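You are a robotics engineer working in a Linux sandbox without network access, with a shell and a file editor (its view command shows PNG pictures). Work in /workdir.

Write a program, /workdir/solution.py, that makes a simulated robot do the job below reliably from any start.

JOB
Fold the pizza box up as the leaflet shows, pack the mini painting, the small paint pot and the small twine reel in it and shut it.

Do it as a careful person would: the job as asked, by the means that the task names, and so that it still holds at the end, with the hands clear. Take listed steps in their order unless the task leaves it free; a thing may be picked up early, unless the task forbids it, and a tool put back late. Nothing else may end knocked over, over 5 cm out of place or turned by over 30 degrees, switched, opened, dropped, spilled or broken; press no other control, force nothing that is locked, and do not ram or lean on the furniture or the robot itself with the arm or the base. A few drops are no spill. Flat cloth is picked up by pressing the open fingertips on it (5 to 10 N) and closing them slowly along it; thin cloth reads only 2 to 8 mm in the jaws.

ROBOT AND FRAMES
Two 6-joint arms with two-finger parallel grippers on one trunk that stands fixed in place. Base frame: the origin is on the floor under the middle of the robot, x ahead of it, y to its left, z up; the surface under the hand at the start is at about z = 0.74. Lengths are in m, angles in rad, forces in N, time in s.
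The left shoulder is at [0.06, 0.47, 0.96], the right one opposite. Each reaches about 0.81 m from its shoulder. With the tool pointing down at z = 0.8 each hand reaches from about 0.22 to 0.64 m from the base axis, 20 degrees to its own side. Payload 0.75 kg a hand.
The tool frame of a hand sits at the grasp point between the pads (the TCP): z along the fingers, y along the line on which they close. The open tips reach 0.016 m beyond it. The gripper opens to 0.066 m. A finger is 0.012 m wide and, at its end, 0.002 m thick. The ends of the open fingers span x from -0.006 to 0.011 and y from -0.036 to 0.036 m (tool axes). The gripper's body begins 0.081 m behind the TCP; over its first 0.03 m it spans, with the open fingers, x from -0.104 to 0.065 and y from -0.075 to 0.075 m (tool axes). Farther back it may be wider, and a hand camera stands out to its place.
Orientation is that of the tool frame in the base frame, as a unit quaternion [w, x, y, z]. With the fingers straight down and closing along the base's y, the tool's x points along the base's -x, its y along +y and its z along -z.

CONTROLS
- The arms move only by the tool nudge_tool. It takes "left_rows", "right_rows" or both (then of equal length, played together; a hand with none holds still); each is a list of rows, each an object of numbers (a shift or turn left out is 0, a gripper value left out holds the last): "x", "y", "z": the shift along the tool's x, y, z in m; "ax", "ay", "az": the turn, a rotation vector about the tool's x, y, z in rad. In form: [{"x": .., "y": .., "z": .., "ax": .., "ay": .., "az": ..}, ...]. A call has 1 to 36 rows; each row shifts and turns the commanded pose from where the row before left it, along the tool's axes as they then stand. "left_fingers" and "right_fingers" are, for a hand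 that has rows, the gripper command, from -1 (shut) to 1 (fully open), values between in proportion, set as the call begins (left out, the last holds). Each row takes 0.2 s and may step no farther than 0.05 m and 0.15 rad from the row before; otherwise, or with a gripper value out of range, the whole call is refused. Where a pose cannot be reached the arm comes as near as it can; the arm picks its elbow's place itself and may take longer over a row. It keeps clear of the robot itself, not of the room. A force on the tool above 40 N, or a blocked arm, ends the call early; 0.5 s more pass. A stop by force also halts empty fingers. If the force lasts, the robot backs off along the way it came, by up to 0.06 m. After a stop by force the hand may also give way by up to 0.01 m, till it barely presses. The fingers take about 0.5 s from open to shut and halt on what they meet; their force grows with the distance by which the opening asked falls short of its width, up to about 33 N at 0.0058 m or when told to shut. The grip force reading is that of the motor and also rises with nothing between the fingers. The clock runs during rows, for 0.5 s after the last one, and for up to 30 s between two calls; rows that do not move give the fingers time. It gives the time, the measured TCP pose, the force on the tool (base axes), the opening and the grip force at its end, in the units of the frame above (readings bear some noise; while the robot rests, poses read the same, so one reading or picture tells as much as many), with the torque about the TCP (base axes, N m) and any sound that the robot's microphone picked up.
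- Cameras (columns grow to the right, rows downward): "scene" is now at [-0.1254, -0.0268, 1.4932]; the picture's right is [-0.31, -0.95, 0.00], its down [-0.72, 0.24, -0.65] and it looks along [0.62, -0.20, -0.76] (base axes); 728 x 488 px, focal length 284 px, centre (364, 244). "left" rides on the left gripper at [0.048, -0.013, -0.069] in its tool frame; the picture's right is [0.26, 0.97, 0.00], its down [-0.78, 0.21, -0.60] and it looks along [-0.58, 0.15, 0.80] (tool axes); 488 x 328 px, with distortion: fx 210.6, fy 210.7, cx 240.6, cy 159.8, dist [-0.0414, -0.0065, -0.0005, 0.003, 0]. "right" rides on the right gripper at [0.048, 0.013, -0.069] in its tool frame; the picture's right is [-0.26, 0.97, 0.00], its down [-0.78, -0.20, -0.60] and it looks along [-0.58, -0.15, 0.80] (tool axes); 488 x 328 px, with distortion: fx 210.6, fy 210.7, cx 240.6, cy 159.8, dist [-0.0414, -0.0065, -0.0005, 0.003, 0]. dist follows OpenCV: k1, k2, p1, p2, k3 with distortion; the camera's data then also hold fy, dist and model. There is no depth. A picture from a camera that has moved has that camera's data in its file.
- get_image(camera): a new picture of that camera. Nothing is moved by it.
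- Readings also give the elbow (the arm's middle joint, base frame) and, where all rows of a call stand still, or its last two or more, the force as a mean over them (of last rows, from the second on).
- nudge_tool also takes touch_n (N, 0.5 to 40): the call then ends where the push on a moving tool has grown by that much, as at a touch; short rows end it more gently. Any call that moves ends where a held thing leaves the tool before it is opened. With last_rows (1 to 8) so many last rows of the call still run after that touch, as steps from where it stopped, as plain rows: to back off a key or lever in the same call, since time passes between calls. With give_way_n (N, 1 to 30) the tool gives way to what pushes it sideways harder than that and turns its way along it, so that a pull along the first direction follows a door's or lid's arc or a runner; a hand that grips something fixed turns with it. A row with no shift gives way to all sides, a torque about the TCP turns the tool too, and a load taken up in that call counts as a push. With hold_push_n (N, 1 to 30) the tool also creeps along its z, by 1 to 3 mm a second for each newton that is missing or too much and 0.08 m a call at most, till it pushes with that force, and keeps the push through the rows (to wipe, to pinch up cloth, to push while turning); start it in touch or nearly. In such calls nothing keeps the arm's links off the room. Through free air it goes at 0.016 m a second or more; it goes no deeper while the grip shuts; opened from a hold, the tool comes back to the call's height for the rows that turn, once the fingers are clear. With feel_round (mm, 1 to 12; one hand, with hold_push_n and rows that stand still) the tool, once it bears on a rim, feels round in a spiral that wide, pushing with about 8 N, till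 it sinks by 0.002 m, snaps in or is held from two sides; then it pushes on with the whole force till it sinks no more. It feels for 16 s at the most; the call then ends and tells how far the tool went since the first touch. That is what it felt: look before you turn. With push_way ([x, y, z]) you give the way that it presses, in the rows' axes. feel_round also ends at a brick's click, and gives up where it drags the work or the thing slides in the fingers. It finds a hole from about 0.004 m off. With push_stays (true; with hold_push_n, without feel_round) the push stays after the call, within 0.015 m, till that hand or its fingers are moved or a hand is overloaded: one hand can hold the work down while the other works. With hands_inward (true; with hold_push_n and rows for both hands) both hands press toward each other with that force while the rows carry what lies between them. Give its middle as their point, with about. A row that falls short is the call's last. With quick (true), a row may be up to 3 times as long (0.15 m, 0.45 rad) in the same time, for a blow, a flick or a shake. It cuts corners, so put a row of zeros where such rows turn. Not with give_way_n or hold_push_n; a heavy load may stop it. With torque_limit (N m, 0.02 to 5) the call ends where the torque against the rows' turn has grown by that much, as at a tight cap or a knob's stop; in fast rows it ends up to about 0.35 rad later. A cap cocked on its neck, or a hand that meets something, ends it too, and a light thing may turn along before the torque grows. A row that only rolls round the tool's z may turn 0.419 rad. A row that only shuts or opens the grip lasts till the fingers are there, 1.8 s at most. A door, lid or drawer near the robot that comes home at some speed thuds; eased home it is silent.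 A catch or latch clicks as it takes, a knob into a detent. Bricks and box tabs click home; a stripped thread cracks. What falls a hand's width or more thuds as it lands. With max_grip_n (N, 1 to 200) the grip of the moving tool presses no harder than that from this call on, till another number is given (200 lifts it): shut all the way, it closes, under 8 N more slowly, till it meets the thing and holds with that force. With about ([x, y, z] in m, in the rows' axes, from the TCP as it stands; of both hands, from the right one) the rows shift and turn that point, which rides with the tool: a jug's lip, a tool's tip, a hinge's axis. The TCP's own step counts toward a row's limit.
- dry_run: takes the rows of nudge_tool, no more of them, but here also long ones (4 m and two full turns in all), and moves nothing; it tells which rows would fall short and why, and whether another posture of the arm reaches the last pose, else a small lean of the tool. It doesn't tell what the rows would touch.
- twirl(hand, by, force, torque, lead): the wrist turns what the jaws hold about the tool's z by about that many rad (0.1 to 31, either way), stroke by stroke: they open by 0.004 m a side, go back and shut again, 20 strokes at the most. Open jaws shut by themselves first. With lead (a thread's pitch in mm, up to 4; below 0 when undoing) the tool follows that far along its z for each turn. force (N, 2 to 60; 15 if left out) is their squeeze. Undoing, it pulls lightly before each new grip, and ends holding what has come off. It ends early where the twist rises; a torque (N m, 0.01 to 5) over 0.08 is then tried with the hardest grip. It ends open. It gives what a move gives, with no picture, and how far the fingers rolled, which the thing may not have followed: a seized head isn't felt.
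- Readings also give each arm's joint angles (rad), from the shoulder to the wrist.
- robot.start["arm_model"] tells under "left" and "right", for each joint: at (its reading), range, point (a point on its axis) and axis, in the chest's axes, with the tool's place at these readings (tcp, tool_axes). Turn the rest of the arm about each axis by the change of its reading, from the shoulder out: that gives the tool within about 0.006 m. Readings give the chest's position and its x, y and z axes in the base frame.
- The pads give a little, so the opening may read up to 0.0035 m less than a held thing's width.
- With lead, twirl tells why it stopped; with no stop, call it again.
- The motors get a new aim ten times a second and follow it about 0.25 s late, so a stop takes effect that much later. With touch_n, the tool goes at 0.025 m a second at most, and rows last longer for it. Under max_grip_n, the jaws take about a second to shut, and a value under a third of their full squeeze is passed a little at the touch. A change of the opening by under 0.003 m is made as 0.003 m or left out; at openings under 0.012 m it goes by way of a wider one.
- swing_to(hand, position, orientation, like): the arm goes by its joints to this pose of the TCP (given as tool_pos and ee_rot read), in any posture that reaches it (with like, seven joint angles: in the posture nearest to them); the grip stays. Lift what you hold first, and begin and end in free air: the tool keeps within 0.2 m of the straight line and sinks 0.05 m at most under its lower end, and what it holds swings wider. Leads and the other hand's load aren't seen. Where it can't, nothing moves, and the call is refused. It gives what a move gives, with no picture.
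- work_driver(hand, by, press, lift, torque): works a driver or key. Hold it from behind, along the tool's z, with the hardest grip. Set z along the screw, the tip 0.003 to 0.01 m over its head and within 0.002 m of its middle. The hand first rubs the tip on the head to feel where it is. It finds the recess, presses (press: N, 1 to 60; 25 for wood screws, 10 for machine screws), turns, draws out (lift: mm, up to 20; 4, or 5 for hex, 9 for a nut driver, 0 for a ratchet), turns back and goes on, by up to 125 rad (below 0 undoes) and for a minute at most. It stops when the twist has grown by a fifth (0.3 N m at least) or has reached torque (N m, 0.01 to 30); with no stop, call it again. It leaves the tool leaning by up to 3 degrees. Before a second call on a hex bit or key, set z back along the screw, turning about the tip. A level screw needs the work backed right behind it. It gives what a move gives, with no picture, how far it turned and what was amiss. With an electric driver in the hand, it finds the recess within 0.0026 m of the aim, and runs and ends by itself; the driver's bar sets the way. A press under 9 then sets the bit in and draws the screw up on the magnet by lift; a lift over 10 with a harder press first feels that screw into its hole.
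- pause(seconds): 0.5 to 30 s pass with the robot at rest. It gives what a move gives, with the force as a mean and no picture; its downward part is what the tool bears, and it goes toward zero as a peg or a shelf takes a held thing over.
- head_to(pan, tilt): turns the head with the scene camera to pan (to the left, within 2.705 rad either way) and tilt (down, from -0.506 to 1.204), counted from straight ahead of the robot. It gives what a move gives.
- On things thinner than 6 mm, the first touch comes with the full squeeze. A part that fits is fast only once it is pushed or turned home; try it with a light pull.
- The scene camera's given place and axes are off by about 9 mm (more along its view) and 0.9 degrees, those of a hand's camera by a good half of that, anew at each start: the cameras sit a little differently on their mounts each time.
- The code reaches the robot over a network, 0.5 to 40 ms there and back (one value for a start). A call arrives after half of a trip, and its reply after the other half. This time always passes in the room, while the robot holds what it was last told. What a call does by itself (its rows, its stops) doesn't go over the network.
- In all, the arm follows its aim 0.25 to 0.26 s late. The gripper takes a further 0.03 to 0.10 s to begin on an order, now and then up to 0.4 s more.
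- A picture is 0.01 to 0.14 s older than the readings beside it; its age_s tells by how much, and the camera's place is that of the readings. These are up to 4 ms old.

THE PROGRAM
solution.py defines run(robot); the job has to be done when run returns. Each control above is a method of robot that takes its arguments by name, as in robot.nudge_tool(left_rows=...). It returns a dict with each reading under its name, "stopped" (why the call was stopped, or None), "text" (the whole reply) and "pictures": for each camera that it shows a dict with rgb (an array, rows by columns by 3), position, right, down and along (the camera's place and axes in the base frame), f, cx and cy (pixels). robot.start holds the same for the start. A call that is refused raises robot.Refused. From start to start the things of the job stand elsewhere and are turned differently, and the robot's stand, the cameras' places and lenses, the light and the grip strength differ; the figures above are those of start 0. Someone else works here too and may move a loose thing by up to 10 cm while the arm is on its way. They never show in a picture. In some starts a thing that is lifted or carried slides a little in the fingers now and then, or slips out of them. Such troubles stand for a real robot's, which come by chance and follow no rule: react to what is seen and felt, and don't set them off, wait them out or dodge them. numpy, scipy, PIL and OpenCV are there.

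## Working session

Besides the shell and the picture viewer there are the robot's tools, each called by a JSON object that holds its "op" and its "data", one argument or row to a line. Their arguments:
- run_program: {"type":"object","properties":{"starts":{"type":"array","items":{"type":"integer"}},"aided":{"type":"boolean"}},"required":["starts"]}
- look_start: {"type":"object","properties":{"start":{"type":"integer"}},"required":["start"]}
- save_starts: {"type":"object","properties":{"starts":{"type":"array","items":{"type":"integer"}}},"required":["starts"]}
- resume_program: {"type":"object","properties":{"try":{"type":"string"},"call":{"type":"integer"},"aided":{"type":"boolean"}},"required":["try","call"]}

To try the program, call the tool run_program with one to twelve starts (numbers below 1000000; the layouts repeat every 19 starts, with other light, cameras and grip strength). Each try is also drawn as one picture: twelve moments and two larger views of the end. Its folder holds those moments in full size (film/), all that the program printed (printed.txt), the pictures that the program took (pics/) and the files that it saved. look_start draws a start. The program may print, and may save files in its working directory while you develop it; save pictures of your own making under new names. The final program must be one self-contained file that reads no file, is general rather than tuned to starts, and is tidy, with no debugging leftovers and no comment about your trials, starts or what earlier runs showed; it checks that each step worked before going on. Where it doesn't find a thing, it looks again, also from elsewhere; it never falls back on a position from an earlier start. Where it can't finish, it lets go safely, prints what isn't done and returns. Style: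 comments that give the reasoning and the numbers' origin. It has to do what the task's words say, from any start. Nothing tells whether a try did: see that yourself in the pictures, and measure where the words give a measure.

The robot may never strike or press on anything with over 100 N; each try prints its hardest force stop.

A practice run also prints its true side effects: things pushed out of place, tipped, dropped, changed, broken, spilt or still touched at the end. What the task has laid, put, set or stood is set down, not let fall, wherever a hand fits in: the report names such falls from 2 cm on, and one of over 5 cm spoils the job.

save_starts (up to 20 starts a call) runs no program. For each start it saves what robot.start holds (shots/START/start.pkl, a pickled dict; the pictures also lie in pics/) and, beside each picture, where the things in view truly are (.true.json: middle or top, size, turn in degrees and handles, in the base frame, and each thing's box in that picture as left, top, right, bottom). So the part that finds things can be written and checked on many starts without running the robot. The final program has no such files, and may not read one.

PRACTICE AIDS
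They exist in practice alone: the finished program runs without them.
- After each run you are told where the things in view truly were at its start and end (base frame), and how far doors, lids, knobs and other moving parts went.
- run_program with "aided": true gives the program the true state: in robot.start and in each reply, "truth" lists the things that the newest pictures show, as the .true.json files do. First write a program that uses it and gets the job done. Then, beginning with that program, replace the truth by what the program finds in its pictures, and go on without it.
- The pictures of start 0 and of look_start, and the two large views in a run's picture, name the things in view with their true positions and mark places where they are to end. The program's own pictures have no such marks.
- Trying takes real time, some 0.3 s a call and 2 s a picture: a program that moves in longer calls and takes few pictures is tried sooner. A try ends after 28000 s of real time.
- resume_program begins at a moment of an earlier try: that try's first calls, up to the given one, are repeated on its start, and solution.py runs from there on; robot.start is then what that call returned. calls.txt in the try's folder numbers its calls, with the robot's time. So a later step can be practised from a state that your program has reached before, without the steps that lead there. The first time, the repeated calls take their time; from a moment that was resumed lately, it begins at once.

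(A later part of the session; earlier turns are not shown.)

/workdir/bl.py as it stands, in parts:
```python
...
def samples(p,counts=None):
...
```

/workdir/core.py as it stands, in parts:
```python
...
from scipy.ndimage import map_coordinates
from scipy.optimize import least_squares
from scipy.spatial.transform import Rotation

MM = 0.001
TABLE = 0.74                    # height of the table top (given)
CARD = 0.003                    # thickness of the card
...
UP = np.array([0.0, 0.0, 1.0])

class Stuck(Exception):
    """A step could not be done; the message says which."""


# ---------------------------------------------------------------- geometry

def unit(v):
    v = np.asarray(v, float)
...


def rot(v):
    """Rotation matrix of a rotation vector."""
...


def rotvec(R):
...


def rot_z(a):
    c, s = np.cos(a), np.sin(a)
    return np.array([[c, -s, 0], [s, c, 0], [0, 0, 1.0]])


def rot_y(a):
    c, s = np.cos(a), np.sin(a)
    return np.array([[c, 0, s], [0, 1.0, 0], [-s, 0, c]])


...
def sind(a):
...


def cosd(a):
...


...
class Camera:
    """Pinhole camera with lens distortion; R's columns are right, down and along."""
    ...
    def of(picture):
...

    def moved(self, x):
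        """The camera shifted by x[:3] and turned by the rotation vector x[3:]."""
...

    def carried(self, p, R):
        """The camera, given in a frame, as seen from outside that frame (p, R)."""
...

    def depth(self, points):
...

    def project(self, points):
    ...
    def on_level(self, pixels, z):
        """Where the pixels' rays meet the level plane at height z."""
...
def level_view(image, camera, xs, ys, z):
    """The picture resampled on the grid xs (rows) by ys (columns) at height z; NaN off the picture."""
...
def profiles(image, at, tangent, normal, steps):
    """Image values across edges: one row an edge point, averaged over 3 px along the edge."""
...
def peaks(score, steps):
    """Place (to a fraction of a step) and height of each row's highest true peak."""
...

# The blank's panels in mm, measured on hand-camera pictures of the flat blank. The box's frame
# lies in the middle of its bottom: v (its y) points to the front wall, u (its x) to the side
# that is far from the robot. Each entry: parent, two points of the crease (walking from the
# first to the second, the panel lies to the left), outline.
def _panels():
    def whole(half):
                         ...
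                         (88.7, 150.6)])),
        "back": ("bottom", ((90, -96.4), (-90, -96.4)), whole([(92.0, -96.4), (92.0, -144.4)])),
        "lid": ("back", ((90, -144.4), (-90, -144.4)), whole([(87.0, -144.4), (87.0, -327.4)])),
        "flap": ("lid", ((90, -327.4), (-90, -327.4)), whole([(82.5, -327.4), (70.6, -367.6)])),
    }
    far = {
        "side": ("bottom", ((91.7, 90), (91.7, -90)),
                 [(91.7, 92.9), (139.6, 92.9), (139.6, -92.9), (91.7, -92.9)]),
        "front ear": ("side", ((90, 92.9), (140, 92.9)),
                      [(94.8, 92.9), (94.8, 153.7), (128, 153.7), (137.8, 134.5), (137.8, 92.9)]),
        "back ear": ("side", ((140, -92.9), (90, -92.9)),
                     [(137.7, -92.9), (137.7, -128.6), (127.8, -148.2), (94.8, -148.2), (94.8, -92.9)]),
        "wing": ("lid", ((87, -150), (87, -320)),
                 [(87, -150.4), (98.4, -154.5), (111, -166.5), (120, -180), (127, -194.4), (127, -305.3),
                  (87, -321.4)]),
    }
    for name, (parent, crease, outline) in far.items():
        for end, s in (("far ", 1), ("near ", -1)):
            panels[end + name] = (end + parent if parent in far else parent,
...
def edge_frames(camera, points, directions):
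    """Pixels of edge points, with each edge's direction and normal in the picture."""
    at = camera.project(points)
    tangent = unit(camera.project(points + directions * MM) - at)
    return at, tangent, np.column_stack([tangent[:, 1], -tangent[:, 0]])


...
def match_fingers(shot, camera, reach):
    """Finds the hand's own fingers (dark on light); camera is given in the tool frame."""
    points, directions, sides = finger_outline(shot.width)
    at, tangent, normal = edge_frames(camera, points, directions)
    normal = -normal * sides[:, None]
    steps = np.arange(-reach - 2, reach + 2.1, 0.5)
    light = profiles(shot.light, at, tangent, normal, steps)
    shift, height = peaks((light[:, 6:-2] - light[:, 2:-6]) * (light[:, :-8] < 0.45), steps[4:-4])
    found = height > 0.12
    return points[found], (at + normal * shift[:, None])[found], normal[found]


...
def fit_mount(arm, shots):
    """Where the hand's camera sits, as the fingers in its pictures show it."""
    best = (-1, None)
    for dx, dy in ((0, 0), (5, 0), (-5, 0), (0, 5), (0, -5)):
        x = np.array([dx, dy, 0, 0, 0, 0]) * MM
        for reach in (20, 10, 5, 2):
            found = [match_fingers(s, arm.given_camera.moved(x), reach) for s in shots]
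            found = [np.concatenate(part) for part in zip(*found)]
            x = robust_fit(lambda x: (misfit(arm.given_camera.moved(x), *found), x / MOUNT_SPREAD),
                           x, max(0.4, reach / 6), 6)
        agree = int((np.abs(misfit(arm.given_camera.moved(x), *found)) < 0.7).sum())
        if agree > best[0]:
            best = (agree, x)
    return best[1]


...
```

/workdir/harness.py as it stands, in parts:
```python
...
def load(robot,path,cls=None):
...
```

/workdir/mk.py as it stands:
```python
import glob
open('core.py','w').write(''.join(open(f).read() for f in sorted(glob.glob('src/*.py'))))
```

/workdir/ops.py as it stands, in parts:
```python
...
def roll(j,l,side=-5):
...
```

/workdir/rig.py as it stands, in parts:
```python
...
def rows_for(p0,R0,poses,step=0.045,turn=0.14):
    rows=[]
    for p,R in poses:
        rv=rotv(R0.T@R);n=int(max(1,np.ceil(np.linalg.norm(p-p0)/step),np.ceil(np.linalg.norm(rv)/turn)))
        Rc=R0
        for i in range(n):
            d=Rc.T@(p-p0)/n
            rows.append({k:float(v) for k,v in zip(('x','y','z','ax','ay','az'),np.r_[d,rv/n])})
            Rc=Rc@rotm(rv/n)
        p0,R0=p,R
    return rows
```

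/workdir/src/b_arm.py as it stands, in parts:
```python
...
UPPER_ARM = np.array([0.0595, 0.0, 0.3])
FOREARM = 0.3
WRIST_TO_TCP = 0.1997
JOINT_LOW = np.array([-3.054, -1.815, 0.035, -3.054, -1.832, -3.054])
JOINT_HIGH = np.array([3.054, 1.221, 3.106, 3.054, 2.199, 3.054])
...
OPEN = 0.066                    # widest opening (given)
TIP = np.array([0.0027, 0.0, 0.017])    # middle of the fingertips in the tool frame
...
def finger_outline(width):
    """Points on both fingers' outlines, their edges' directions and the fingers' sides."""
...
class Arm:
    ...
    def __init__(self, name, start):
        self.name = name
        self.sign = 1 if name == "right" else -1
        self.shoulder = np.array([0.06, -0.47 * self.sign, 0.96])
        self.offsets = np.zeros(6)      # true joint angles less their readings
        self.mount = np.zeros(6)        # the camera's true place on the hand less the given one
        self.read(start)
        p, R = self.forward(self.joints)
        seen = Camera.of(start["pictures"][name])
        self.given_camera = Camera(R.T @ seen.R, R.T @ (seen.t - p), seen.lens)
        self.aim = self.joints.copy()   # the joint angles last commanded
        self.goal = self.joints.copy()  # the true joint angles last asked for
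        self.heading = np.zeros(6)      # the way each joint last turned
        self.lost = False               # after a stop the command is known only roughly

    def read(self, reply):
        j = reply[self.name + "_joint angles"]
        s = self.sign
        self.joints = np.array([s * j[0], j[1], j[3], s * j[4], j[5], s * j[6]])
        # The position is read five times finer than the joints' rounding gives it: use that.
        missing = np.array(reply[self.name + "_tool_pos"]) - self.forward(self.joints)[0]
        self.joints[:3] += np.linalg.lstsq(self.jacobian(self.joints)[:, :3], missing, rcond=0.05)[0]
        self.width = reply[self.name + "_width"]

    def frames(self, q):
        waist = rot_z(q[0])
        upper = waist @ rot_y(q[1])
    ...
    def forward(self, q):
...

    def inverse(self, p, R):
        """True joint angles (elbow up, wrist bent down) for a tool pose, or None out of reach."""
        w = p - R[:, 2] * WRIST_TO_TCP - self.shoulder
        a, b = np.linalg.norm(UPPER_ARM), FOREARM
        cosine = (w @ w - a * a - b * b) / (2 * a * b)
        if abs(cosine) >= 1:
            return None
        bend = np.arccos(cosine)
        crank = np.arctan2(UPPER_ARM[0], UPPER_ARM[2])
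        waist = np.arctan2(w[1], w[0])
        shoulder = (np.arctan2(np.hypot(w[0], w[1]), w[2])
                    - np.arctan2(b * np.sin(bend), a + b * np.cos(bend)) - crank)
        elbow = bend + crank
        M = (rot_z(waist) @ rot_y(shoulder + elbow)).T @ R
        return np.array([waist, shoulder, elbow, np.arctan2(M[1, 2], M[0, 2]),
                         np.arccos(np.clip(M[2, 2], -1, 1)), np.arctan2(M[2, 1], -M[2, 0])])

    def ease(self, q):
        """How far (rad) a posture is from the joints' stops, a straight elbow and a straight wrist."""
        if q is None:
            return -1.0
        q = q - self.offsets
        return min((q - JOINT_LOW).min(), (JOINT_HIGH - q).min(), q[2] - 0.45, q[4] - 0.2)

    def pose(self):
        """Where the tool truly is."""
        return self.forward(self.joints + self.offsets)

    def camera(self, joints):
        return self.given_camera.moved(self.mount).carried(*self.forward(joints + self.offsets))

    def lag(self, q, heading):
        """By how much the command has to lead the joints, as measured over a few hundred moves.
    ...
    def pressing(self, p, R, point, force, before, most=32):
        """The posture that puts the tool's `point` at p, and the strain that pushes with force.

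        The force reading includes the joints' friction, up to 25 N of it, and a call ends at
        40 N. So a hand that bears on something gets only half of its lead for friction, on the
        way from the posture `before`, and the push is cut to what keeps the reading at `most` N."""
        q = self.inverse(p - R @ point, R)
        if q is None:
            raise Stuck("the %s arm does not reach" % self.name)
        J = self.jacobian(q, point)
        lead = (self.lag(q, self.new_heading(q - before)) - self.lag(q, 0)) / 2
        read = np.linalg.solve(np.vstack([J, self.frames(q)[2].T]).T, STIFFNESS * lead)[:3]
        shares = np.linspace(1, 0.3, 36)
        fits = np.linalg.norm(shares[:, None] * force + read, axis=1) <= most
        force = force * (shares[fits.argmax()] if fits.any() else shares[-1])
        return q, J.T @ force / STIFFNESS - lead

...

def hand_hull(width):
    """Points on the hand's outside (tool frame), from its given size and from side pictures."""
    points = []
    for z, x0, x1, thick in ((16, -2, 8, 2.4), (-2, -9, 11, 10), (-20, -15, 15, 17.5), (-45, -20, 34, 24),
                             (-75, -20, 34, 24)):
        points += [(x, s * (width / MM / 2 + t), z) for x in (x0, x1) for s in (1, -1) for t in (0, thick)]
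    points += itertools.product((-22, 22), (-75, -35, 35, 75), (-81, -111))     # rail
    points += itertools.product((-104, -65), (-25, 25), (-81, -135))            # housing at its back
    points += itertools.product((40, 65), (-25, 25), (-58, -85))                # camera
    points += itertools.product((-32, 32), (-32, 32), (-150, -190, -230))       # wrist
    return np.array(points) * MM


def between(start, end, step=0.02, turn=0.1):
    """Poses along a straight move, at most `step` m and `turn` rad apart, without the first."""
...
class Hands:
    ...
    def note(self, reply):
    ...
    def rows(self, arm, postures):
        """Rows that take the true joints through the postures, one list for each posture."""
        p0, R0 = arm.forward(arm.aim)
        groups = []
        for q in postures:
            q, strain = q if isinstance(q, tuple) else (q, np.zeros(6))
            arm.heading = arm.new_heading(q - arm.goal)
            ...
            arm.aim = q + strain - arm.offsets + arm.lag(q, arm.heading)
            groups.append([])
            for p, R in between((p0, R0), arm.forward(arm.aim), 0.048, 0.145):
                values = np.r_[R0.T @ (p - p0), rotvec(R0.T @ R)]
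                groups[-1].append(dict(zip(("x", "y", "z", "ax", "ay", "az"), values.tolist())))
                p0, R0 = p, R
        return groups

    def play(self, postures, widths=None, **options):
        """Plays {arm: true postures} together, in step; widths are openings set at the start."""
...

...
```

View /workdir/tmp/a.png

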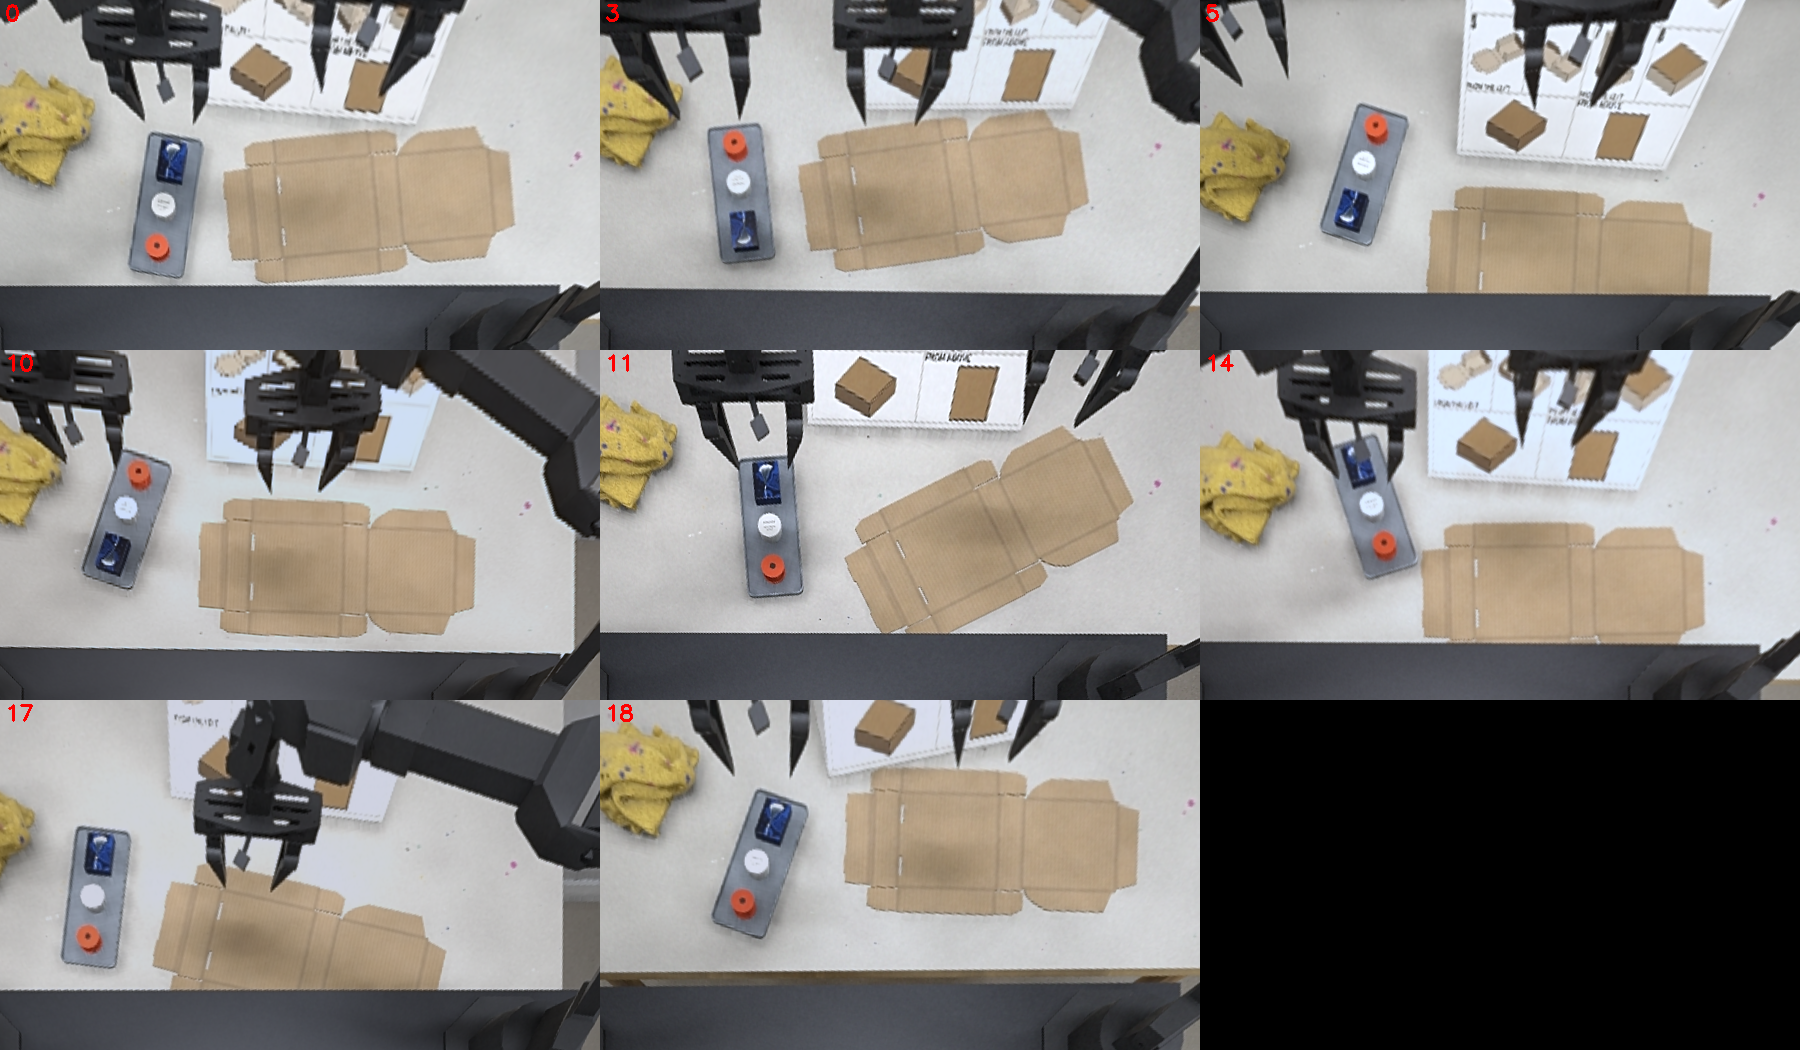

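```bash
cd /workdir; python3 - <<'E'
import re
s=open('src/a_base.py').read()
s=s.replace('''from scipy.optimize import least_squares
''','')
s=s.replace('''class Stuck(Exception):
    """A step could not be done; the message says which."""
''','''class Stuck(Exception):
    """A step could not be done; the message says which."""


class Stopped(Exception):
    """A move ended early on force."""
''')
s=s.replace('''def rot_z(a):
    c, s = np.cos(a), np.sin(a)
    return np.array([[c, -s, 0], [s, c, 0], [0, 0, 1.0]])


def rot_y(a):
    c, s = np.cos(a), np.sin(a)
    return np.array([[c, 0, s], [0, 1.0, 0], [-s, 0, c]])
''','''def turn_in_plane(a, i, j):
    """Rotation matrices, one for each angle in a, that turn axis i toward axis j."""
    R = np.zeros(np.shape(a) + (3, 3))
    R[..., 3 - i - j, 3 - i - j] = 1
    R[..., i, i] = R[..., j, j] = np.cos(a)
    R[..., j, i] = np.sin(a)
    R[..., i, j] = -np.sin(a)
    return R


def rot_z(a):
    return turn_in_plane(a, 0, 1)


def rot_y(a):
    return turn_in_plane(a, 2, 0)
''')
s+='''

def robust_fit(residuals, start, scale, steps):
    """Gauss-Newton steps with Cauchy weights. residuals(x) gives (measurements, priors)."""
    x = np.array(start, float)
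    for _ in range(steps):
        r, prior = residuals(x)
        weights = np.r_[1 / np.sqrt(1 + (r / scale) ** 2), np.ones(len(prior))]
        now = np.r_[r, prior]
        J = np.column_stack([np.concatenate(residuals(x + d)) - now for d in np.eye(len(x)) * 1e-5]) / 1e-5
        step = np.linalg.lstsq(J * weights[:, None], -now * weights, rcond=None)[0]
        x += step
        if np.abs(step).max() < 2e-5:
            break
    return x


class Shot:
    """A picture, with its colours scaled so that the bare table reads (1, 1, 1)."""

    def __init__(self, name, picture, joints=None, width=None):
        self.name, self.joints, self.width = name, joints, width
        self.given = Camera.of(picture)
        raw = np.asarray(picture["rgb"], np.float32)
        self.rgb = raw / self.table_colour(raw)
        smooth = cv2.GaussianBlur(self.rgb, (0, 0), 0.65)
        self.light = smooth.mean(-1)    # table 1, card 0.8 and less in shade, robot under 0.4
        self.tint = tint_of(smooth)     # card 0.15 to 0.25, table and robot 0, tray -0.08

    def table_colour(self, raw):
        # Of the bright pixels that look onto the work area, the table's are the least brown
        # ones but for the bluish tray, which is darker.
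        rows, cols = np.mgrid[2:raw.shape[0]:6, 2:raw.shape[1]:6].reshape(2, -1)
        spots = self.given.on_level(np.column_stack([cols, rows]), TABLE)
        seen = raw[rows, cols]
        near = (spots[:, 0] > 0.15) & (spots[:, 0] < 0.75) & (np.abs(spots[:, 1] + 0.1) < 0.6)
        seen = seen[near] if near.sum() > 100 else seen
        seen = seen[seen.mean(1) > 0.7 * np.percentile(seen.mean(1), 90)]
        brown = np.log((seen[:, 0] + 1) / (seen[:, 2] + 1))
        return np.median(seen[brown < np.percentile(brown, 10) + 0.12], 0) + 1

    def shows(self, pixels, margin=4):
        rows, cols = self.light.shape
        return ((pixels > margin) & (pixels < np.array([cols, rows]) - 1 - margin)).all(-1)


def tint_of(rgb):
    """How much redder than blue a colour is, whatever the light on it."""
    return (rgb[..., 0] - rgb[..., 2]) / (rgb[..., 0] + rgb[..., 2] + 0.1)


def best_match(votes, xs, ys, shapes):
    """Slides each of shapes {turn: square array} over a top view. Best (x, y, turn) and its score."""
    best = (None, -np.inf)
    for turn, shape in shapes.items():
        score = cv2.filter2D(votes.astype(np.float32), -1, shape.astype(np.float32),
                             borderType=cv2.BORDER_CONSTANT) / shape[shape > 0].sum()
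        i, j = np.unravel_index(score.argmax(), score.shape)
        if score[i, j] > best[1]:
            best = (np.array([xs[i], ys[j], turn]), float(score[i, j]))
    return best


def drawn(polygons, cell, half):
    """The polygons (m, about the middle) filled in on a square top view of 2 half + 1 cells."""
    shape = np.zeros((2 * half + 1,) * 2, np.uint8)
    for corners in polygons:
        corners = np.round((corners[:, 1::-1] / cell + half) * 16).astype(np.int32)
        cv2.fillPoly(shape, [corners], 1, shift=4)
    return shape


def ringed(shape, cells):
    """1 on the shape and -1 on a ring round it."""
    disc = cv2.getStructuringElement(cv2.MORPH_ELLIPSE, (2 * cells + 1,) * 2)
    return 2.0 * shape - cv2.dilate(shape, disc)
'''
open('src/a_base.py','w').write(s)

s=open('src/b_arm.py').read()
a=s.index('    def inverse(self, p, R):'); b=s.index('    def pose(self):')
s=s[:a]+'''    def inverse(self, p, R):
        """True joint angles (elbow up, wrist bent down) for a tool pose, or for arrays of them.

        Out of reach the elbow comes out bent backward, the more the farther: see ease."""
        w = p - R[..., 2] * WRIST_TO_TCP - self.shoulder
        a, b = np.linalg.norm(UPPER_ARM), FOREARM
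        cosine = ((w * w).sum(-1) - a * a - b * b) / (2 * a * b)
        bend = np.arccos(np.clip(cosine, -1, 1)) - np.maximum(cosine - 1, 0)
        crank = np.arctan2(UPPER_ARM[0], UPPER_ARM[2])
        waist = np.arctan2(w[..., 1], w[..., 0])
        shoulder = (np.arctan2(np.hypot(w[..., 0], w[..., 1]), w[..., 2])
                    - np.arctan2(b * np.sin(bend), a + b * np.cos(bend)) - crank)
        elbow = bend + crank
        M = np.swapaxes(rot_z(waist) @ rot_y(shoulder + elbow), -1, -2) @ R
        return np.stack([waist, shoulder, elbow, np.arctan2(M[..., 1, 2], M[..., 0, 2]),
                         np.arccos(np.clip(M[..., 2, 2], -1, 1)),
                         np.arctan2(M[..., 2, 1], -M[..., 2, 0])], -1)

    def ease(self, q):
        """How far (rad) postures are from the joints' stops, a straight elbow and a straight wrist."""
        q = q - self.offsets
        return np.minimum(np.minimum(q - JOINT_LOW, JOINT_HIGH - q).min(-1),
                          np.minimum(q[..., 2] - 0.45, q[..., 4] - 0.2))

    def reach(self, p, R):
        """The posture for a pose that the arm is really to take."""
        q = self.inverse(p, R)
        if self.ease(q) < -0.2:
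            raise Stuck("the %s arm does not reach" % self.name)
        return q

'''+s[b:]
s=s.replace('''        q = self.inverse(p - R @ point, R)
        if q is None:
            raise Stuck("the %s arm does not reach" % self.name)
''','''        q = self.reach(p - R @ point, R)
''')
s=s.replace('''        self.width = reply[self.name + "_width"]
''','''        self.width = reply[self.name + "_width"]
        self.squeeze = reply[self.name + "_grip_force"]
        self.force = np.linalg.norm(reply[self.name + "_contact_force"])
''')
s=s.replace('''        self.offsets = np.zeros(6)      # true joint angles less their readings
''','''        self.offsets = np.zeros(6)      # true joint angles less their readings, where it works now
        self.usual_offsets = np.zeros(6)    # the same on average
''')
s=s.replace('''    def camera(self, joints):
        return self.given_camera.moved(self.mount).carried(*self.forward(joints + self.offsets))
''','''    def camera(self, q):
        return self.given_camera.moved(self.mount).carried(*self.forward(q))

    def correct(self, offsets):
        self.goal = self.goal + offsets - self.offsets
        self.offsets = offsets
''')
a=s.index('    def play(self')
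s=s[:a]+'''    def play(self, arm, postures, width=None, **options):
        """Takes an arm through true postures; width is an opening set at the start.

        Raises Stopped at a stop on force, and returns False where a held thing left the jaws."""
        rows = self.rows(arm, postures)
        if width is not None:
            options[arm.name + "_fingers"] = float(np.clip(2 * width / OPEN - 1, -1, 1))
        for first in range(0, len(rows), 36):
            reply = self.note(self.robot.nudge_tool(**{arm.name + "_rows": rows[first:first + 36]}, **options))
            # What a row falls short by is dropped from the command, and a stop resets both hands'.
            arm.lost |= "out of reach" in reply["text"]
            if reply["stopped"]:
                for each in self.arms.values():
                    each.aim, each.goal = each.joints.copy(), each.joints + each.offsets
                    each.heading, each.lost = np.zeros(6), True
                if "left the tool" in reply["stopped"]:
                    return False
                raise Stopped(reply["stopped"])
        return True

    def move(self, arm, poses, width=None, step=0.012, turn=0.1, **options):
        """Straight moves through poses (p, R), `step` m and `turn` rad a row."""
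        path = [arm.forward(arm.goal)]
        for pose in poses:
            path += between(path[-1], pose, step, turn)
        return self.play(arm, [arm.reach(*pose) for pose in path[1:]], width, **options)

    def grip(self, arm, width, **options):
        """Sets the opening and gives the fingers the second that they may need."""
        return self.play(arm, [arm.goal] * 3, width, **options)
'''
s=s.replace('''        """Rows that take the true joints through the postures, one list for each posture."""
        p0, R0 = arm.forward(arm.aim)
        groups = []
''','''        """Rows that take the true joints through the postures, each a q or a (q, strain)."""
        p0, R0 = arm.forward(arm.aim)
        rows = []
''').replace('''            groups.append([])
''','').replace("groups[-1].append(","rows.append(").replace("        return groups\n","        return rows\n")
s=s.replace('''def hand_hull(width):''','''def finger(side, width):
    """The inner edge of one fingertip, in the tool frame."""
    return TIP + [0, side * width / 2, 0]


def hand_hull(width):''')
open('src/b_arm.py','w').write(s)
E
rm src/c_blank.py; cat > src/c_box.py <<'E'


# ---------------------------------------------------------------- the box

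def _panels():
    """The blank's panels in mm, measured on hand-camera pictures of the flat blank.

    The box's frame lies on the table under the middle of the bottom: v (its y) points to the
    front wall, u (its x) to the side that is far from the robot. Each entry: parent, two points
    of the crease (walking from the first to the second, the panel lies to the left), outline."""
    def whole(half):
        return half + [(-u, v) for u, v in reversed(half)]

    panels = {
        "bottom": (None, None, whole([(91.6, 96.5), (91.6, -96.5)])),
        "front": ("bottom", ((-90, 96.5), (90, 96.5)), whole([(92.7, 144.7), (92.7, 96.5)])),
        "top": ("front", ((-90, 144.7), (90, 144.7)), whole([(88.7, 151.0), (88.9, 144.7)])),
        "inner": ("top", ((-90, 151.0), (90, 151.0)),
                  whole([(34.5, 198.3), (34.5, 201.2), (67.5, 201.2), (67.5, 198.3), (86.2, 198.3),
                         (88.7, 151.0)])),
        "back": ("bottom", ((90, -96.5), (-90, -96.5)), whole([(92.0, -96.5), (92.0, -144.4)])),
        "lid": ("back", ((90, -144.4), (-90, -144.4)), whole([(87.0, -144.4), (87.0, -327.4)])),
        "flap": ("lid", ((90, -327.4), (-90, -327.4)), whole([(82.5, -327.4), (70.6, -367.6)])),
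    }
    far = {
        "side": ("bottom", ((91.6, 90), (91.6, -90)),
                 [(91.6, 93.2), (139.6, 93.2), (139.6, -93.2), (91.6, -93.2)]),
        "front ear": ("side", ((90, 93.2), (140, 93.2)),
                      [(94.8, 93.2), (94.8, 153.7), (128, 153.7), (137.8, 134.5), (137.8, 93.2)]),
        "back ear": ("side", ((140, -93.2), (90, -93.2)),
                     [(137.7, -93.2), (137.7, -128.6), (127.8, -148.2), (94.8, -148.2), (94.8, -93.2)]),
        "wing": ("lid", ((87, -150), (87, -320)),
                 [(87, -150.4), (98.4, -154.5), (111, -166.5), (120, -180), (127, -194.4), (127, -305.3),
                  (87, -321.4)]),
    }
    for name, (parent, crease, outline) in far.items():
        for end, s in (("far ", 1), ("near ", -1)):
            panels[end + name] = (end + parent if parent in far else parent,
                                  [(s * u, v) for u, v in crease][::s],
                                  [(s * u, v) for u, v in outline][::s])
    return panels


def _flat(points, z=0.0):
    """Points of the flat blank (mm) in m, z counted from the middle of the card."""
    return np.column_stack([np.array(points, float) * MM, np.full(len(points), z)])


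PANELS = _panels()
NAMES = list(PANELS)
OUTLINES = [_flat(outline) for _, _, outline in PANELS.values()]
HINGES = [(NAMES.index(parent), _flat(crease)) for parent, crease, _ in list(PANELS.values())[1:]]

# Which panel lies where on the flat blank (0 for none, else its number and 1), in 0.3 mm cells.
MAP_CELL, MAP_HALF = 0.0003, 1240
PANEL_MAP = np.max([drawn([outline], MAP_CELL, MAP_HALF) * np.uint8(k + 1)
                    for k, outline in enumerate(OUTLINES)], axis=0)


def panel_at(u, v):
    i, j = (np.clip(x / MAP_CELL + MAP_HALF + 0.5, 0, 2 * MAP_HALF).astype(int) for x in (u, v))
    return PANEL_MAP[i, j].astype(int) - 1


def _samples(lines):
    """Points 5 mm apart on lines (panel, start, end): the points, 1 mm steps along, their panels."""
    found = [(a + unit(b - a) * s, unit(b - a) * MM, k) for k, a, b in lines
             for s in np.arange(0.003, np.linalg.norm(b - a) - 0.002, 0.005)]
    return tuple(np.array(column) for column in zip(*found))


EDGES = _samples((k, a + UP * z, b + UP * z) for k, outline in enumerate(OUTLINES)
                 for a, b in zip(outline, np.roll(outline, -1, 0)) for z in (CARD / 2, -CARD / 2))
# The front's crease is broken by the slots, and the roll's two creases blur into one.
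CREASES = _samples((k, a + (b - a) * 0.08 + UP * CARD / 2, b + (a - b) * 0.08 + UP * CARD / 2)
                   for k, (_, (a, b)) in enumerate(HINGES, 1) if NAMES[k] not in ("front", "top", "inner"))


class Box:
    """The blank at a place (x, y, turn) with its creases at given angles (degrees, 0 for flat)."""

    def __init__(self, place, angles=None):
        self.place = np.array(place, float)
        self.angles = np.zeros(len(NAMES)) if angles is None else angles
        self.R, self.origin = rot_z(place[2]), np.array([place[0], place[1], TABLE])
        turns, shifts = [self.R], [self.origin + UP * CARD / 2]
        for angle, (parent, (a, b)) in zip(self.angles[1:], HINGES):
            turns.append(turns[parent] @ rot(unit(b - a) * np.radians(angle)) if angle else turns[parent])
            shifts.append(shifts[parent] + (turns[parent] - turns[-1]) @ a)
        self.turns, self.shifts = np.array(turns), np.array(shifts)

    def __getitem__(self, name):
        return self.angles[NAMES.index(name)]

    def bent(self, angles):
        new = self.angles.copy()
        new[[NAMES.index(name) for name in angles]] = list(angles.values())
        return Box(self.place, new)

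    def points(self, flat, panels):
        """Points of the flat blank, on the given panels, in the base frame."""
        return (self.turns[panels] @ flat[:, :, None])[:, :, 0] + self.shifts[panels]

    def cloud(self):
        """Points all over the card, about 2 cm apart."""
        u, v = np.mgrid[-0.14:0.141:0.02, -0.36:0.21:0.02].reshape(2, -1)
        on = panel_at(u, v) >= 0
        return self.points(np.vstack([EDGES[0][::4], np.column_stack([u, v, 0 * u])[on]]),
                           np.r_[EDGES[2][::4], panel_at(u, v)[on]])

    def cast(self, eye, rays):
        """The panel that each ray meets first (-1 for none), and after how many ray lengths."""
        start = ((eye - self.shifts)[:, None] @ self.turns).astype(np.float32)
        way = (rays @ self.turns).astype(np.float32) + np.float32(1e-9)
        nearest = np.full(way.shape[:2], np.inf, np.float32)
        for z in (-CARD / 2, 0.0, CARD / 2):
            s = (z - start[..., 2]) / way[..., 2]
            met = panel_at(start[..., 0] + s * way[..., 0], start[..., 1] + s * way[..., 1])
            hit = (met == np.arange(len(NAMES))[:, None]) & (s > 0)
            nearest = np.where(hit, np.minimum(nearest, s), nearest)
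        return np.where(np.isfinite(nearest).any(0), nearest.argmin(0), -1), nearest.min(0)


def carried_by(names):
    """Which panels move when the named creases do."""
    moving = np.isin(NAMES, list(names))
    for k, (parent, _) in enumerate(HINGES, 1):
        moving[k] |= moving[parent]
    return moving


# ---------------------------------------------------------------- seeing the box

ALL_PANELS = np.ones(len(NAMES), bool)
CARD_TINT = 0.08            # halfway between the table's and the card's


def find_box(shot, camera, box, turns, reach, panels=ALL_PANELS):
    """Rough place of the box within `reach` m, by matching its shape on a top view; also the fit."""
    cell, half = 0.004, 115
    steps = np.arange(-reach - 0.4, reach + 0.4, cell)
    xs, ys = box.place[0] + steps, box.place[1] + steps
    view = level_view(shot.rgb, camera, xs, ys, TABLE + CARD)
    light, tint = view.mean(-1), tint_of(view)
    card = (light > 0.2) & (tint > CARD_TINT) & (tint < 0.33) & (view[..., 1] < 0.94 * view[..., 0])
    votes = card.astype(float) - ((light > 0.5) & (tint < 0.05))        # dark or unseen cells abstain
    shapes = {}
    for turn in box.place[2] + np.radians(turns):
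        turned = Box([*box.place[:2], turn], box.angles)
        shadows = [camera.on_level(camera.project(turned.points(outline, [k] * len(outline))), TABLE + CARD)
                   - box.origin for k, outline in enumerate(OUTLINES)]
        sure = drawn(itertools.compress(shadows, panels), cell, half)
        shapes[turn] = np.maximum(sure, np.minimum(ringed(drawn(shadows, cell, half), 3), 0) + 2 * sure - sure)
        shapes[turn] = np.where(sure, 1.0, np.minimum(ringed(drawn(shadows, cell, half), 3), 0))
    place, fit = best_match(votes, xs, ys, shapes)
    return Box(place, box.angles), fit


def edge_frames(camera, points, ahead):
    """Pixels of edge points, with each edge's direction and normal in the picture."""
    at = camera.project(points)
    tangent = unit(camera.project(ahead) - at)
    return at, tangent, np.column_stack([tangent[:, 1], -tangent[:, 0]])


class Matches:
    """The box's edges as found in a shot, within `reach` px of where the camera should see them."""

    def __init__(self, shot, camera, box, reach, panels=ALL_PANELS):
        parts = [self.borders(shot, camera, box, reach, panels)]
        if shot.name != "scene" and reach <= 8:         # creases are faint: trust them only when close
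            parts.append(self.creases(shot, camera, box, reach, panels))
        flat, owners, pixels, normals, heights, open_ = (np.concatenate(part) for part in zip(*parts))
        found = heights > 0.06
        self.flat, self.owners = flat[found], owners[found]
        self.pixels, self.normals = pixels[found], normals[found]
        self.expected = max(1, (open_ | found).sum())
        self.score = np.minimum(heights, 0.2).sum() - 0.06 * self.expected

    @staticmethod
    def in_view(shot, camera, box, samples, panels):
        flat, step, owners = (column[panels[samples[2]]] for column in samples)
        points = box.points(flat, owners)
        seen = shot.shows(camera.project(points)) & (camera.depth(points) > 0.03)
        return flat[seen], owners[seen], points[seen], box.points(flat + step, owners)[seen]

    def borders(self, shot, camera, box, reach, panels):
        flat, owners, points, ahead = self.in_view(shot, camera, box, EDGES, panels)
        # An edge is a border where a ray 0.5 mm to one side meets its panel and one to the other
        # side goes on for at least 6 mm.
        rays = points - camera.t
        aside = unit(np.cross(ahead - points, rays)) * 0.0005
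        (met_a, far_a), (met_b, far_b) = box.cast(camera.t, rays + aside), box.cast(camera.t, rays - aside)
        past = 1 + 0.006 / np.linalg.norm(rays, axis=1)
        out_a = (met_b == owners) & (far_a > past) & (met_a != owners)
        out_b = (met_a == owners) & (far_b > past) & (met_b != owners)
        use = out_a | out_b
        on_card = (np.where(out_a, met_a, met_b) >= 0)[use, None]
        at, tangent, normal = edge_frames(camera, points[use], ahead[use])
        outward = camera.project((points + np.where(out_a[:, None], aside, -aside))[use]) - at
        normal *= np.sign((outward * normal).sum(1))[:, None]

        steps = np.arange(-reach - 3, reach + 3.1, 0.5)
        light, tint = (profiles(image, at, tangent, normal, steps) for image in (shot.light, shot.tint))
        inner, outer = light[:, 4:-8], light[:, 8:-4]
        card_in, card_out = tint[:, :-12] > CARD_TINT, tint[:, 12:] > CARD_TINT
        on_table = (outer - inner) * (card_in & ~card_out & (light[:, 12:] > 0.45))
        shaded = 0.7 * np.abs(outer - inner) / (outer + inner + 0.2) * (card_in & card_out)
        shift, height = peaks(np.where(on_card, shaded, on_table), steps[6:-6])
        return flat[use], owners[use], at + normal * shift[:, None], normal, height, self.open(light, tint)

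    def creases(self, shot, camera, box, reach, panels):
        flat, owners, points, ahead = self.in_view(shot, camera, box, CREASES, panels & (abs(box.angles) < 8))
        rays = points - camera.t
        use = (box.cast(camera.t, rays)[1] > 0.97) & ((rays * box.turns[owners][:, :, 2]).sum(1) < 0)
        at, tangent, normal = edge_frames(camera, points[use], ahead[use])
        steps = np.arange(-reach - 4, reach + 4.1, 0.5)
        light, tint = (profiles(image, at, tangent, normal, steps) for image in (shot.light, shot.tint))
        valley = np.minimum(light[:, :-16], light[:, 16:]) - light[:, 8:-8]
        shift, height = peaks(3 * valley * (np.minimum(tint[:, :-16], tint[:, 16:]) > CARD_TINT), steps[8:-8])
        return flat[use], owners[use], at + normal * shift[:, None], normal, height, np.zeros(len(at), bool)

    @staticmethod
    def open(light, tint):
        """Which profiles the robot (dark and grey) does not hide."""
        middle = light.shape[1] // 2
        return ~((light < 0.5) & (tint < CARD_TINT))[:, [middle - 6, middle + 6]].any(1)

    def misfit(self, camera, box):
        return ((camera.project(box.points(self.flat, self.owners)) - self.pixels) * self.normals).sum(1)

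    def agreeing(self, camera, box):
        return int((np.abs(self.misfit(camera, box)) < 1).sum())


def fit_camera_to_box(shot, camera, box, reaches):
    """The camera's pose as the box shows it, and the number of edge points that agree."""
    for reach in reaches:
        found = Matches(shot, camera, box, reach)
        spread = np.r_[[0.02] * 3, [0.1] * 3] / max(1, reach / 4)
        camera = camera.moved(robust_fit(lambda x: (found.misfit(camera.moved(x), box), x / spread),
                                         np.zeros(6), max(0.4, reach / 6), 6))
    return camera, found.agreeing(camera, box)


def match_fingers(shot, camera, reach):
    """Finds the hand's own fingers (dark on light); camera is given in the tool frame."""
    points, directions, sides = finger_outline(shot.width)
    at, tangent, normal = edge_frames(camera, points, points + directions * MM)
    normal = -normal * sides[:, None]
    steps = np.arange(-reach - 2, reach + 2.1, 0.5)
    light = profiles(shot.light, at, tangent, normal, steps)
    shift, height = peaks((light[:, 6:-2] - light[:, 2:-6]) * (light[:, :-8] < 0.45), steps[4:-4])
    found = height > 0.12
    return points[found], (at + normal * shift[:, None])[found], normal[found]


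def fingers_in(shots, camera, reach):
    """The function that tells how far the fingers in the shots lie from where a camera sees them."""
    points, pixels, normals = map(np.concatenate, zip(*[match_fingers(s, camera, reach) for s in shots]))
    return lambda camera: ((camera.project(points) - pixels) * normals).sum(1)


# Expected errors (given: about 9 mm and 0.9 degrees for the scene camera, half of that for a
# hand's, 2 to 6 degrees for the hand), per pixel of misfit. After the survey a joint's error
# still changes by some thousandths of a radian from posture to posture.
SCENE_SPREAD = np.r_[[0.009] * 3, [0.016] * 3]
MOUNT_SPREAD = SCENE_SPREAD * 0.6
JOINT_SPREAD = np.array([0.03, 0.015, 0.015, 0.06, 0.06, 0.06])
JOINT_PLAY = np.array([0.003, 0.002, 0.002, 0.003, 0.003, 0.003])
SHARED = 0.3        # the points in a hand's picture share their errors, so they count as far fewer


def fit_mount(arm, shots):
    """Where the hand's camera sits, as the fingers in its pictures show it."""
    fits = []
    for dx, dy in ((0, 0), (5, 0), (-5, 0), (0, 5), (0, -5)):
        x = np.array([dx, dy, 0, 0, 0, 0]) * MM
        for reach in (20, 10, 5, 2):
            misfit = fingers_in(shots, arm.given_camera.moved(x), reach)
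            x = robust_fit(lambda x: (misfit(arm.given_camera.moved(x)), x / MOUNT_SPREAD),
                           x, max(0.4, reach / 6), 6)
        fits.append(((np.abs(misfit(arm.given_camera.moved(x))) < 0.7).sum(), x))
    return max(fits, key=lambda fit: fit[0])[1]


def calibrate(arms, above, camera, box, views):
    """Fits the flat blank's place, the scene camera and both arms' errors to all pictures at once.

    views holds (a hand's shot, its camera as the blank shows it). Sets the arms' errors and
    returns the scene camera's error, the box and the median misfit in px."""
    found = [(shot, Matches(shot, seen, box, 2)) for shot, seen in views]
    from_above = Matches(above, camera, box, 2)
    fingers = [fingers_in([s for s, _ in views if s.name == arm.name], arm.given_camera.moved(arm.mount), 2)
               for arm in arms.values()]

    def residuals(x):
        box, scene = Box(x[:3]), x[3:9]
        r, prior = [from_above.misfit(above.given.moved(scene), box)], [scene / SCENE_SPREAD]
        for arm, misfit, own in zip(arms.values(), fingers, x[9:].reshape(-1, 12)):
            arm.usual_offsets, arm.mount = own[:6], own[6:]
            r.append(2 * misfit(arm.given_camera.moved(arm.mount)))
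            r += [SHARED * matches.misfit(arm.camera(shot.joints + own[:6]), box)
                  for shot, matches in found if shot.name == arm.name]
            prior += [own[:6] / JOINT_SPREAD, arm.mount / MOUNT_SPREAD]
        return np.concatenate(r), np.concatenate(prior)

    x = np.concatenate([box.place, camera.t - above.given.t, rotvec(camera.R @ above.given.R.T)]
                       + [np.r_[arm.usual_offsets, arm.mount] for arm in arms.values()])
    for scale in (5, 0.6):
        x = robust_fit(residuals, x, scale, 5)
    return x[3:9], Box(x[:3]), np.median(np.abs(residuals(x)[0]))


def track(box, above, camera, guesses, arm=None, near=None):
    """The box as the scene camera's shot `above` and a hand's shot `near` show it.

    guesses lists the states {crease: angle} that the creases just worked on may be in. Returns
    the box, the arm's errors in this posture and the share of the edges that were found."""
    worked = {name for guess in guesses for name in guess}
    steady = ~carried_by(worked)
    box, _ = find_box(above, camera, box, np.arange(-24, 25, 2), 0.12, steady)
    play = np.zeros(6)

    def views(play):
        return [(above, camera)] + ([(near, arm.camera(near.joints + arm.usual_offsets + play))] if arm else [])

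    def refine(box, play, reaches, panels):
        # Folded creases give by some degrees when their neighbours are worked on; flat ones don't.
        loose = np.flatnonzero(panels & (np.isin(NAMES, list(worked)) | (box.angles != 0)))
        spread = np.r_[0.05, 0.05, 0.2, [0.2 if NAMES[k] in worked else 0.05 for k in loose], JOINT_PLAY]
        before = np.r_[box.place, np.radians(box.angles[loose]), np.zeros(6)]
        x = np.r_[before[:-6], play]

        def state(x):
            angles = box.angles.copy()
            angles[loose] = np.degrees(x[3:-6])
            return Box(x[:3], angles), x[-6:]

        def residuals(x):
            now, play = state(x)
            r = [weight * matches.misfit(seen, now)
                 for weight, matches, (_, seen) in zip((1, 2 * SHARED), found, views(play))]
            return np.concatenate(r), (x - before) / spread

        for reach in reaches:
            now, play = state(x)
            # A pixel of the scene camera covers about three of a hand's.
            found = [Matches(shot, seen, now, reach * k, panels) for k, (shot, seen) in zip((1, 2), views(play))]
            x = robust_fit(residuals, x, max(0.4, reach / 4), 3)
        now, play = state(x)
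        agreeing = sum(matches.agreeing(seen, now) for matches, (_, seen) in zip(found, views(play)))
        return now, play, agreeing / sum(matches.expected for matches in found)

    box, play, _ = refine(box, play, (4, 2), steady)
    if guesses:
        box = max((box.bent(guess) for guess in guesses),
                  key=lambda bent: sum(Matches(shot, seen, bent, 1.5 * k, ~steady).score
                                       for k, (shot, seen) in zip((1, 2), views(play))))
    return refine(box, play, (3, 2, 1.5), ALL_PANELS)
E
python3 - <<'E'
s=open('/workdir/src/c_box.py').read()
s=s.replace("        shapes[turn] = np.maximum(sure, np.minimum(ringed(drawn(shadows, cell, half), 3), 0) + 2 * sure - sure)\n","")
open('/workdir/src/c_box.py','w').write(s)
E
cat > src/d_room.py <<'E'


# ---------------------------------------------------------------- the things round the box

PLATE_FRONT, PLATE_TOP = 0.18, 0.845    # the robot keeps its hands this clear of its own base plate
TRAY = np.array([0.135, 0.055])         # half length and width
TRAY_TOP = TABLE + 0.025                # with the things on it
# The leaflet is an A3 sheet that leans back by 36 degrees. Its two pictures of the shut box, the
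# darkest brown on it, lie at this height, this far behind its foot and to the left of its middle.
LEAFLET_HALF, LEAFLET_LEAN, LEAFLET_TOP = 0.21, 36, TABLE + 0.265
FIGURES_AT, FIGURES = TABLE + 0.04, np.array([[0.029, 0.098], [0.029, -0.105]])


def rectangle(half):
    return np.array([[1, 1], [1, -1], [-1, -1], [-1, 1]]) * half


def circle(radius):
    a = np.linspace(0, 2 * np.pi, 32, endpoint=False)
    return radius * np.column_stack([np.cos(a), np.sin(a)])


def turned_shapes(polygons, turns, cell, ring):
    """Templates for best_match: the polygons at each of the turns (degrees), with a ring round them."""
    half = int(max(np.linalg.norm(p, axis=1).max() for p in polygons) / cell) + ring + 2
    return {turn: ringed(drawn([p @ rot_z(turn)[:2, :2].T for p in polygons], cell, half), ring)
            for turn in np.radians(turns)}


def local(points, place):
    """Horizontal coordinates of points in the frame of a thing at place (x, y, turn)."""
    return (points[..., :2] - place[:2]) @ rot_z(place[2])[:2, :2]


class Room:
    """What the hands and the box have to keep clear of, from a scene picture without the arms."""

    def __init__(self, shot, camera, box):
        cell = 0.003
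        xs, ys = np.arange(0.1, 0.95, cell), np.arange(-0.8, 0.7, cell)
        view = level_view(shot.rgb, camera, xs, ys, TABLE + 0.008)
        light, tint = view.mean(-1), tint_of(view)
        # The tray is bluish grey; whatever else is no bare table may be a thing on it.
        votes = ((tint < -0.035) & (light > 0.52) & (light < 0.85)) - 1.0 * ((abs(tint) < 0.03) & (light > 0.85))
        self.tray, tray_fit = best_match(votes, xs, ys, turned_shapes([rectangle(TRAY)], range(-90, 90, 2), cell, 4))

        # Toward the robot the table, or what is seen of it, ends where the bright grey does.
        beside = np.abs(ys - box.place[1] + 0.08) < 0.45
        bare = ((light > 0.75) & (np.abs(tint) < 0.04))[:, beside].mean(1) > 0.08
        self.near_edge = xs[np.flatnonzero(~bare & (xs < box.place[0])).max(initial=0)]

        view = level_view(shot.rgb, camera, xs, ys, FIGURES_AT)
        light, tint = view.mean(-1), tint_of(view)
        votes = ((tint > 0.17) & (light < 0.72)) - 0.5 * (tint > CARD_TINT)
        figures = turned_shapes([circle(0.042) + at for at in FIGURES], range(-40, 41), cell, 8)
        self.leaflet, leaflet_fit = best_match(votes, xs, ys, figures)
        self.fits = tray_fit, leaflet_fit

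    def room_at(self, points):
        """How far points are from the base plate, the tray and the leaflet (below 0 inside)."""
        z = points[..., 2]
        plate = np.where(z > TABLE + 0.012, np.maximum(points[..., 0] - PLATE_FRONT, z - PLATE_TOP), 1.0)
        tray = np.maximum((np.abs(local(points, self.tray)) - TRAY).max(-1), z - TRAY_TOP)
        behind, aside = np.moveaxis(local(points, self.leaflet), -1, 0)
        leaflet = np.maximum((z - TABLE) * sind(LEAFLET_LEAN) - behind * cosd(LEAFLET_LEAN),
                             np.maximum(np.abs(aside) - LEAFLET_HALF, z - LEAFLET_TOP))
        return np.minimum(plate, np.minimum(tray, leaflet))
E
cat > src/e_job.py <<'E'
E
python3 mk.py; cat > t9.py <<'E'
import pickle,cv2,numpy as np,time,sys
from core import *
np.set_printoptions(precision=3,suppress=True)
for s in range(10):
    p,T=pickle.load(open(f'runs/067_start{s}/scene.pkl','rb')); sh=Shot('scene',p)
    n,d=pickle.load(open(f'runs/067_start{s}/ck_cal.pkl','rb')); cam=sh.given.moved(d['scene_error'])
    t=time.time(); b,fit=find_box(sh,cam,Box([0.38,-0.12,0]),np.arange(-60,61,2),0.3); t1=time.time()
    b2,_,q=track(b,sh,cam,[]); t2=time.time()
    r=Room(sh,cam,b2); t3=time.time()
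    print(s,'fit %.2f q %.2f'%(fit,q),(b.place-d['place'])*[1000,1000,57],(b2.place-d['place'])*[1000,1000,57],'t %.2f %.2f %.2f'%(t1-t,t2-t1,t3-t2))
    tr=T['kit tray']; print('   tray',(r.tray[:2]-tr['centre'][:2])*1000,(np.degrees(r.tray[2])-tr['yaw']+180)%180-90,'edge %.3f'%r.near_edge,np.round(r.fits,2),end=' ')
    if 'box leaflet' in T:
        L=T['box leaflet']; yaw=np.radians(L['yaw']+90); foot=np.array(L['centre'][:2])-0.0965*np.array([np.cos(yaw),np.sin(yaw)])
        print('leaflet',(r.leaflet[:2]-foot)*1000,np.degrees(r.leaflet[2]-yaw).round(1),'box err',(d['place'][:2]-T['pizza box']['centre'][:2])*1000)
    else: print(r.leaflet)
E
python3 t9.py
```

```text
0 fit 1.08 q 0.89 [-0.603 -1.22   0.903] [-0.172  0.126 -0.041] t 0.55 0.21 1.31
   tray [1. 0.] -1.0 edge 0.211 [0.88 0.38] leaflet [11.971 -1.087] -6.0 box err [ 0.603 -1.78 ]
1 fit 0.81 q 0.82 [-1.379 -0.476  0.503] [0.108 0.118 0.064] t 0.53 0.21 1.29
   tray [-3.  9.] 2.0 edge 0.211 [0.88 0.39] leaflet [ 8.133 11.589] -4.0 box err [1.379 6.476]
2 fit 0.82 q 0.94 [ 2.95  -2.42   1.037] [0.19  0.114 0.01 ] t 0.54 0.24 1.32
   tray [ 4. -5.] -1.0 edge 0.211 [0.92 0.41] leaflet [ 1.368 -6.95 ] -3.0 box err [-0.95 -4.58]
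3 fit 1.10 q 0.89 [ 0.907 -0.097 -0.058] [ 0.059  0.132 -0.017] t 0.52 0.22 1.28
   tray [-2. -2.] -1.0 edge 0.205 [0.92 0.41] [ 0.583 -0.284 -0.052]
4 fit 1.03 q 0.90 [-1.865 -0.275  0.619] [ 0.075  0.108 -0.033] t 0.56 0.22 1.30
   tray [ 3. -2.] 1.0 edge 0.217 [0.86 0.4 ] leaflet [10.727 -1.587] -6.0 box err [ 0.865 -2.725]
5 fit 0.83 q 0.97 [ 1.818 -1.218 -0.56 ] [0.213 0.161 0.01 ] t 0.53 0.22 1.34
   tray [ 0. -6.] -1.0 edge 0.208 [0.91 0.39] leaflet [ 3.265 -3.731] -4.0 box err [-2.818 -4.782]
6 fit 1.00 q 0.87 [ 2.555 -1.523 -1.059] [-0.001  0.101  0.022] t 0.69 0.22 1.39
   tray [ 3. -1.] 0.0 edge 0.214 [0.89 0.39] [ 0.586 -0.206 -0.122]
7 fit 0.94 q 0.93 [0.086 0.083 0.735] [ 0.407  0.064 -0.027] t 0.55 0.22 1.28
   tray [-1.  3.] 1.0 edge 0.211 [0.87 0.38] leaflet [11.971  0.087] -6.0 box err [0.914 1.917]
8 fit 0.81 q 0.92 [-1.493  0.673  0.346] [0.124 0.005 0.016] t 0.54 0.22 1.39
   tray [-5.  3.] -1.0 edge 0.214 [0.83 0.39] leaflet [2.368 3.05 ] -2.0 box err [-3.507  1.327]
9 fit 0.74 q 0.84 [-0.747 -0.103  0.675] [ 0.054  0.083 -0.016] t 0.56 0.22 1.30
   tray [5. 7.] 2.0 edge 0.217 [0.88 0.41] leaflet [13.133  8.589] -2.0 box err [7.747 1.103]
```

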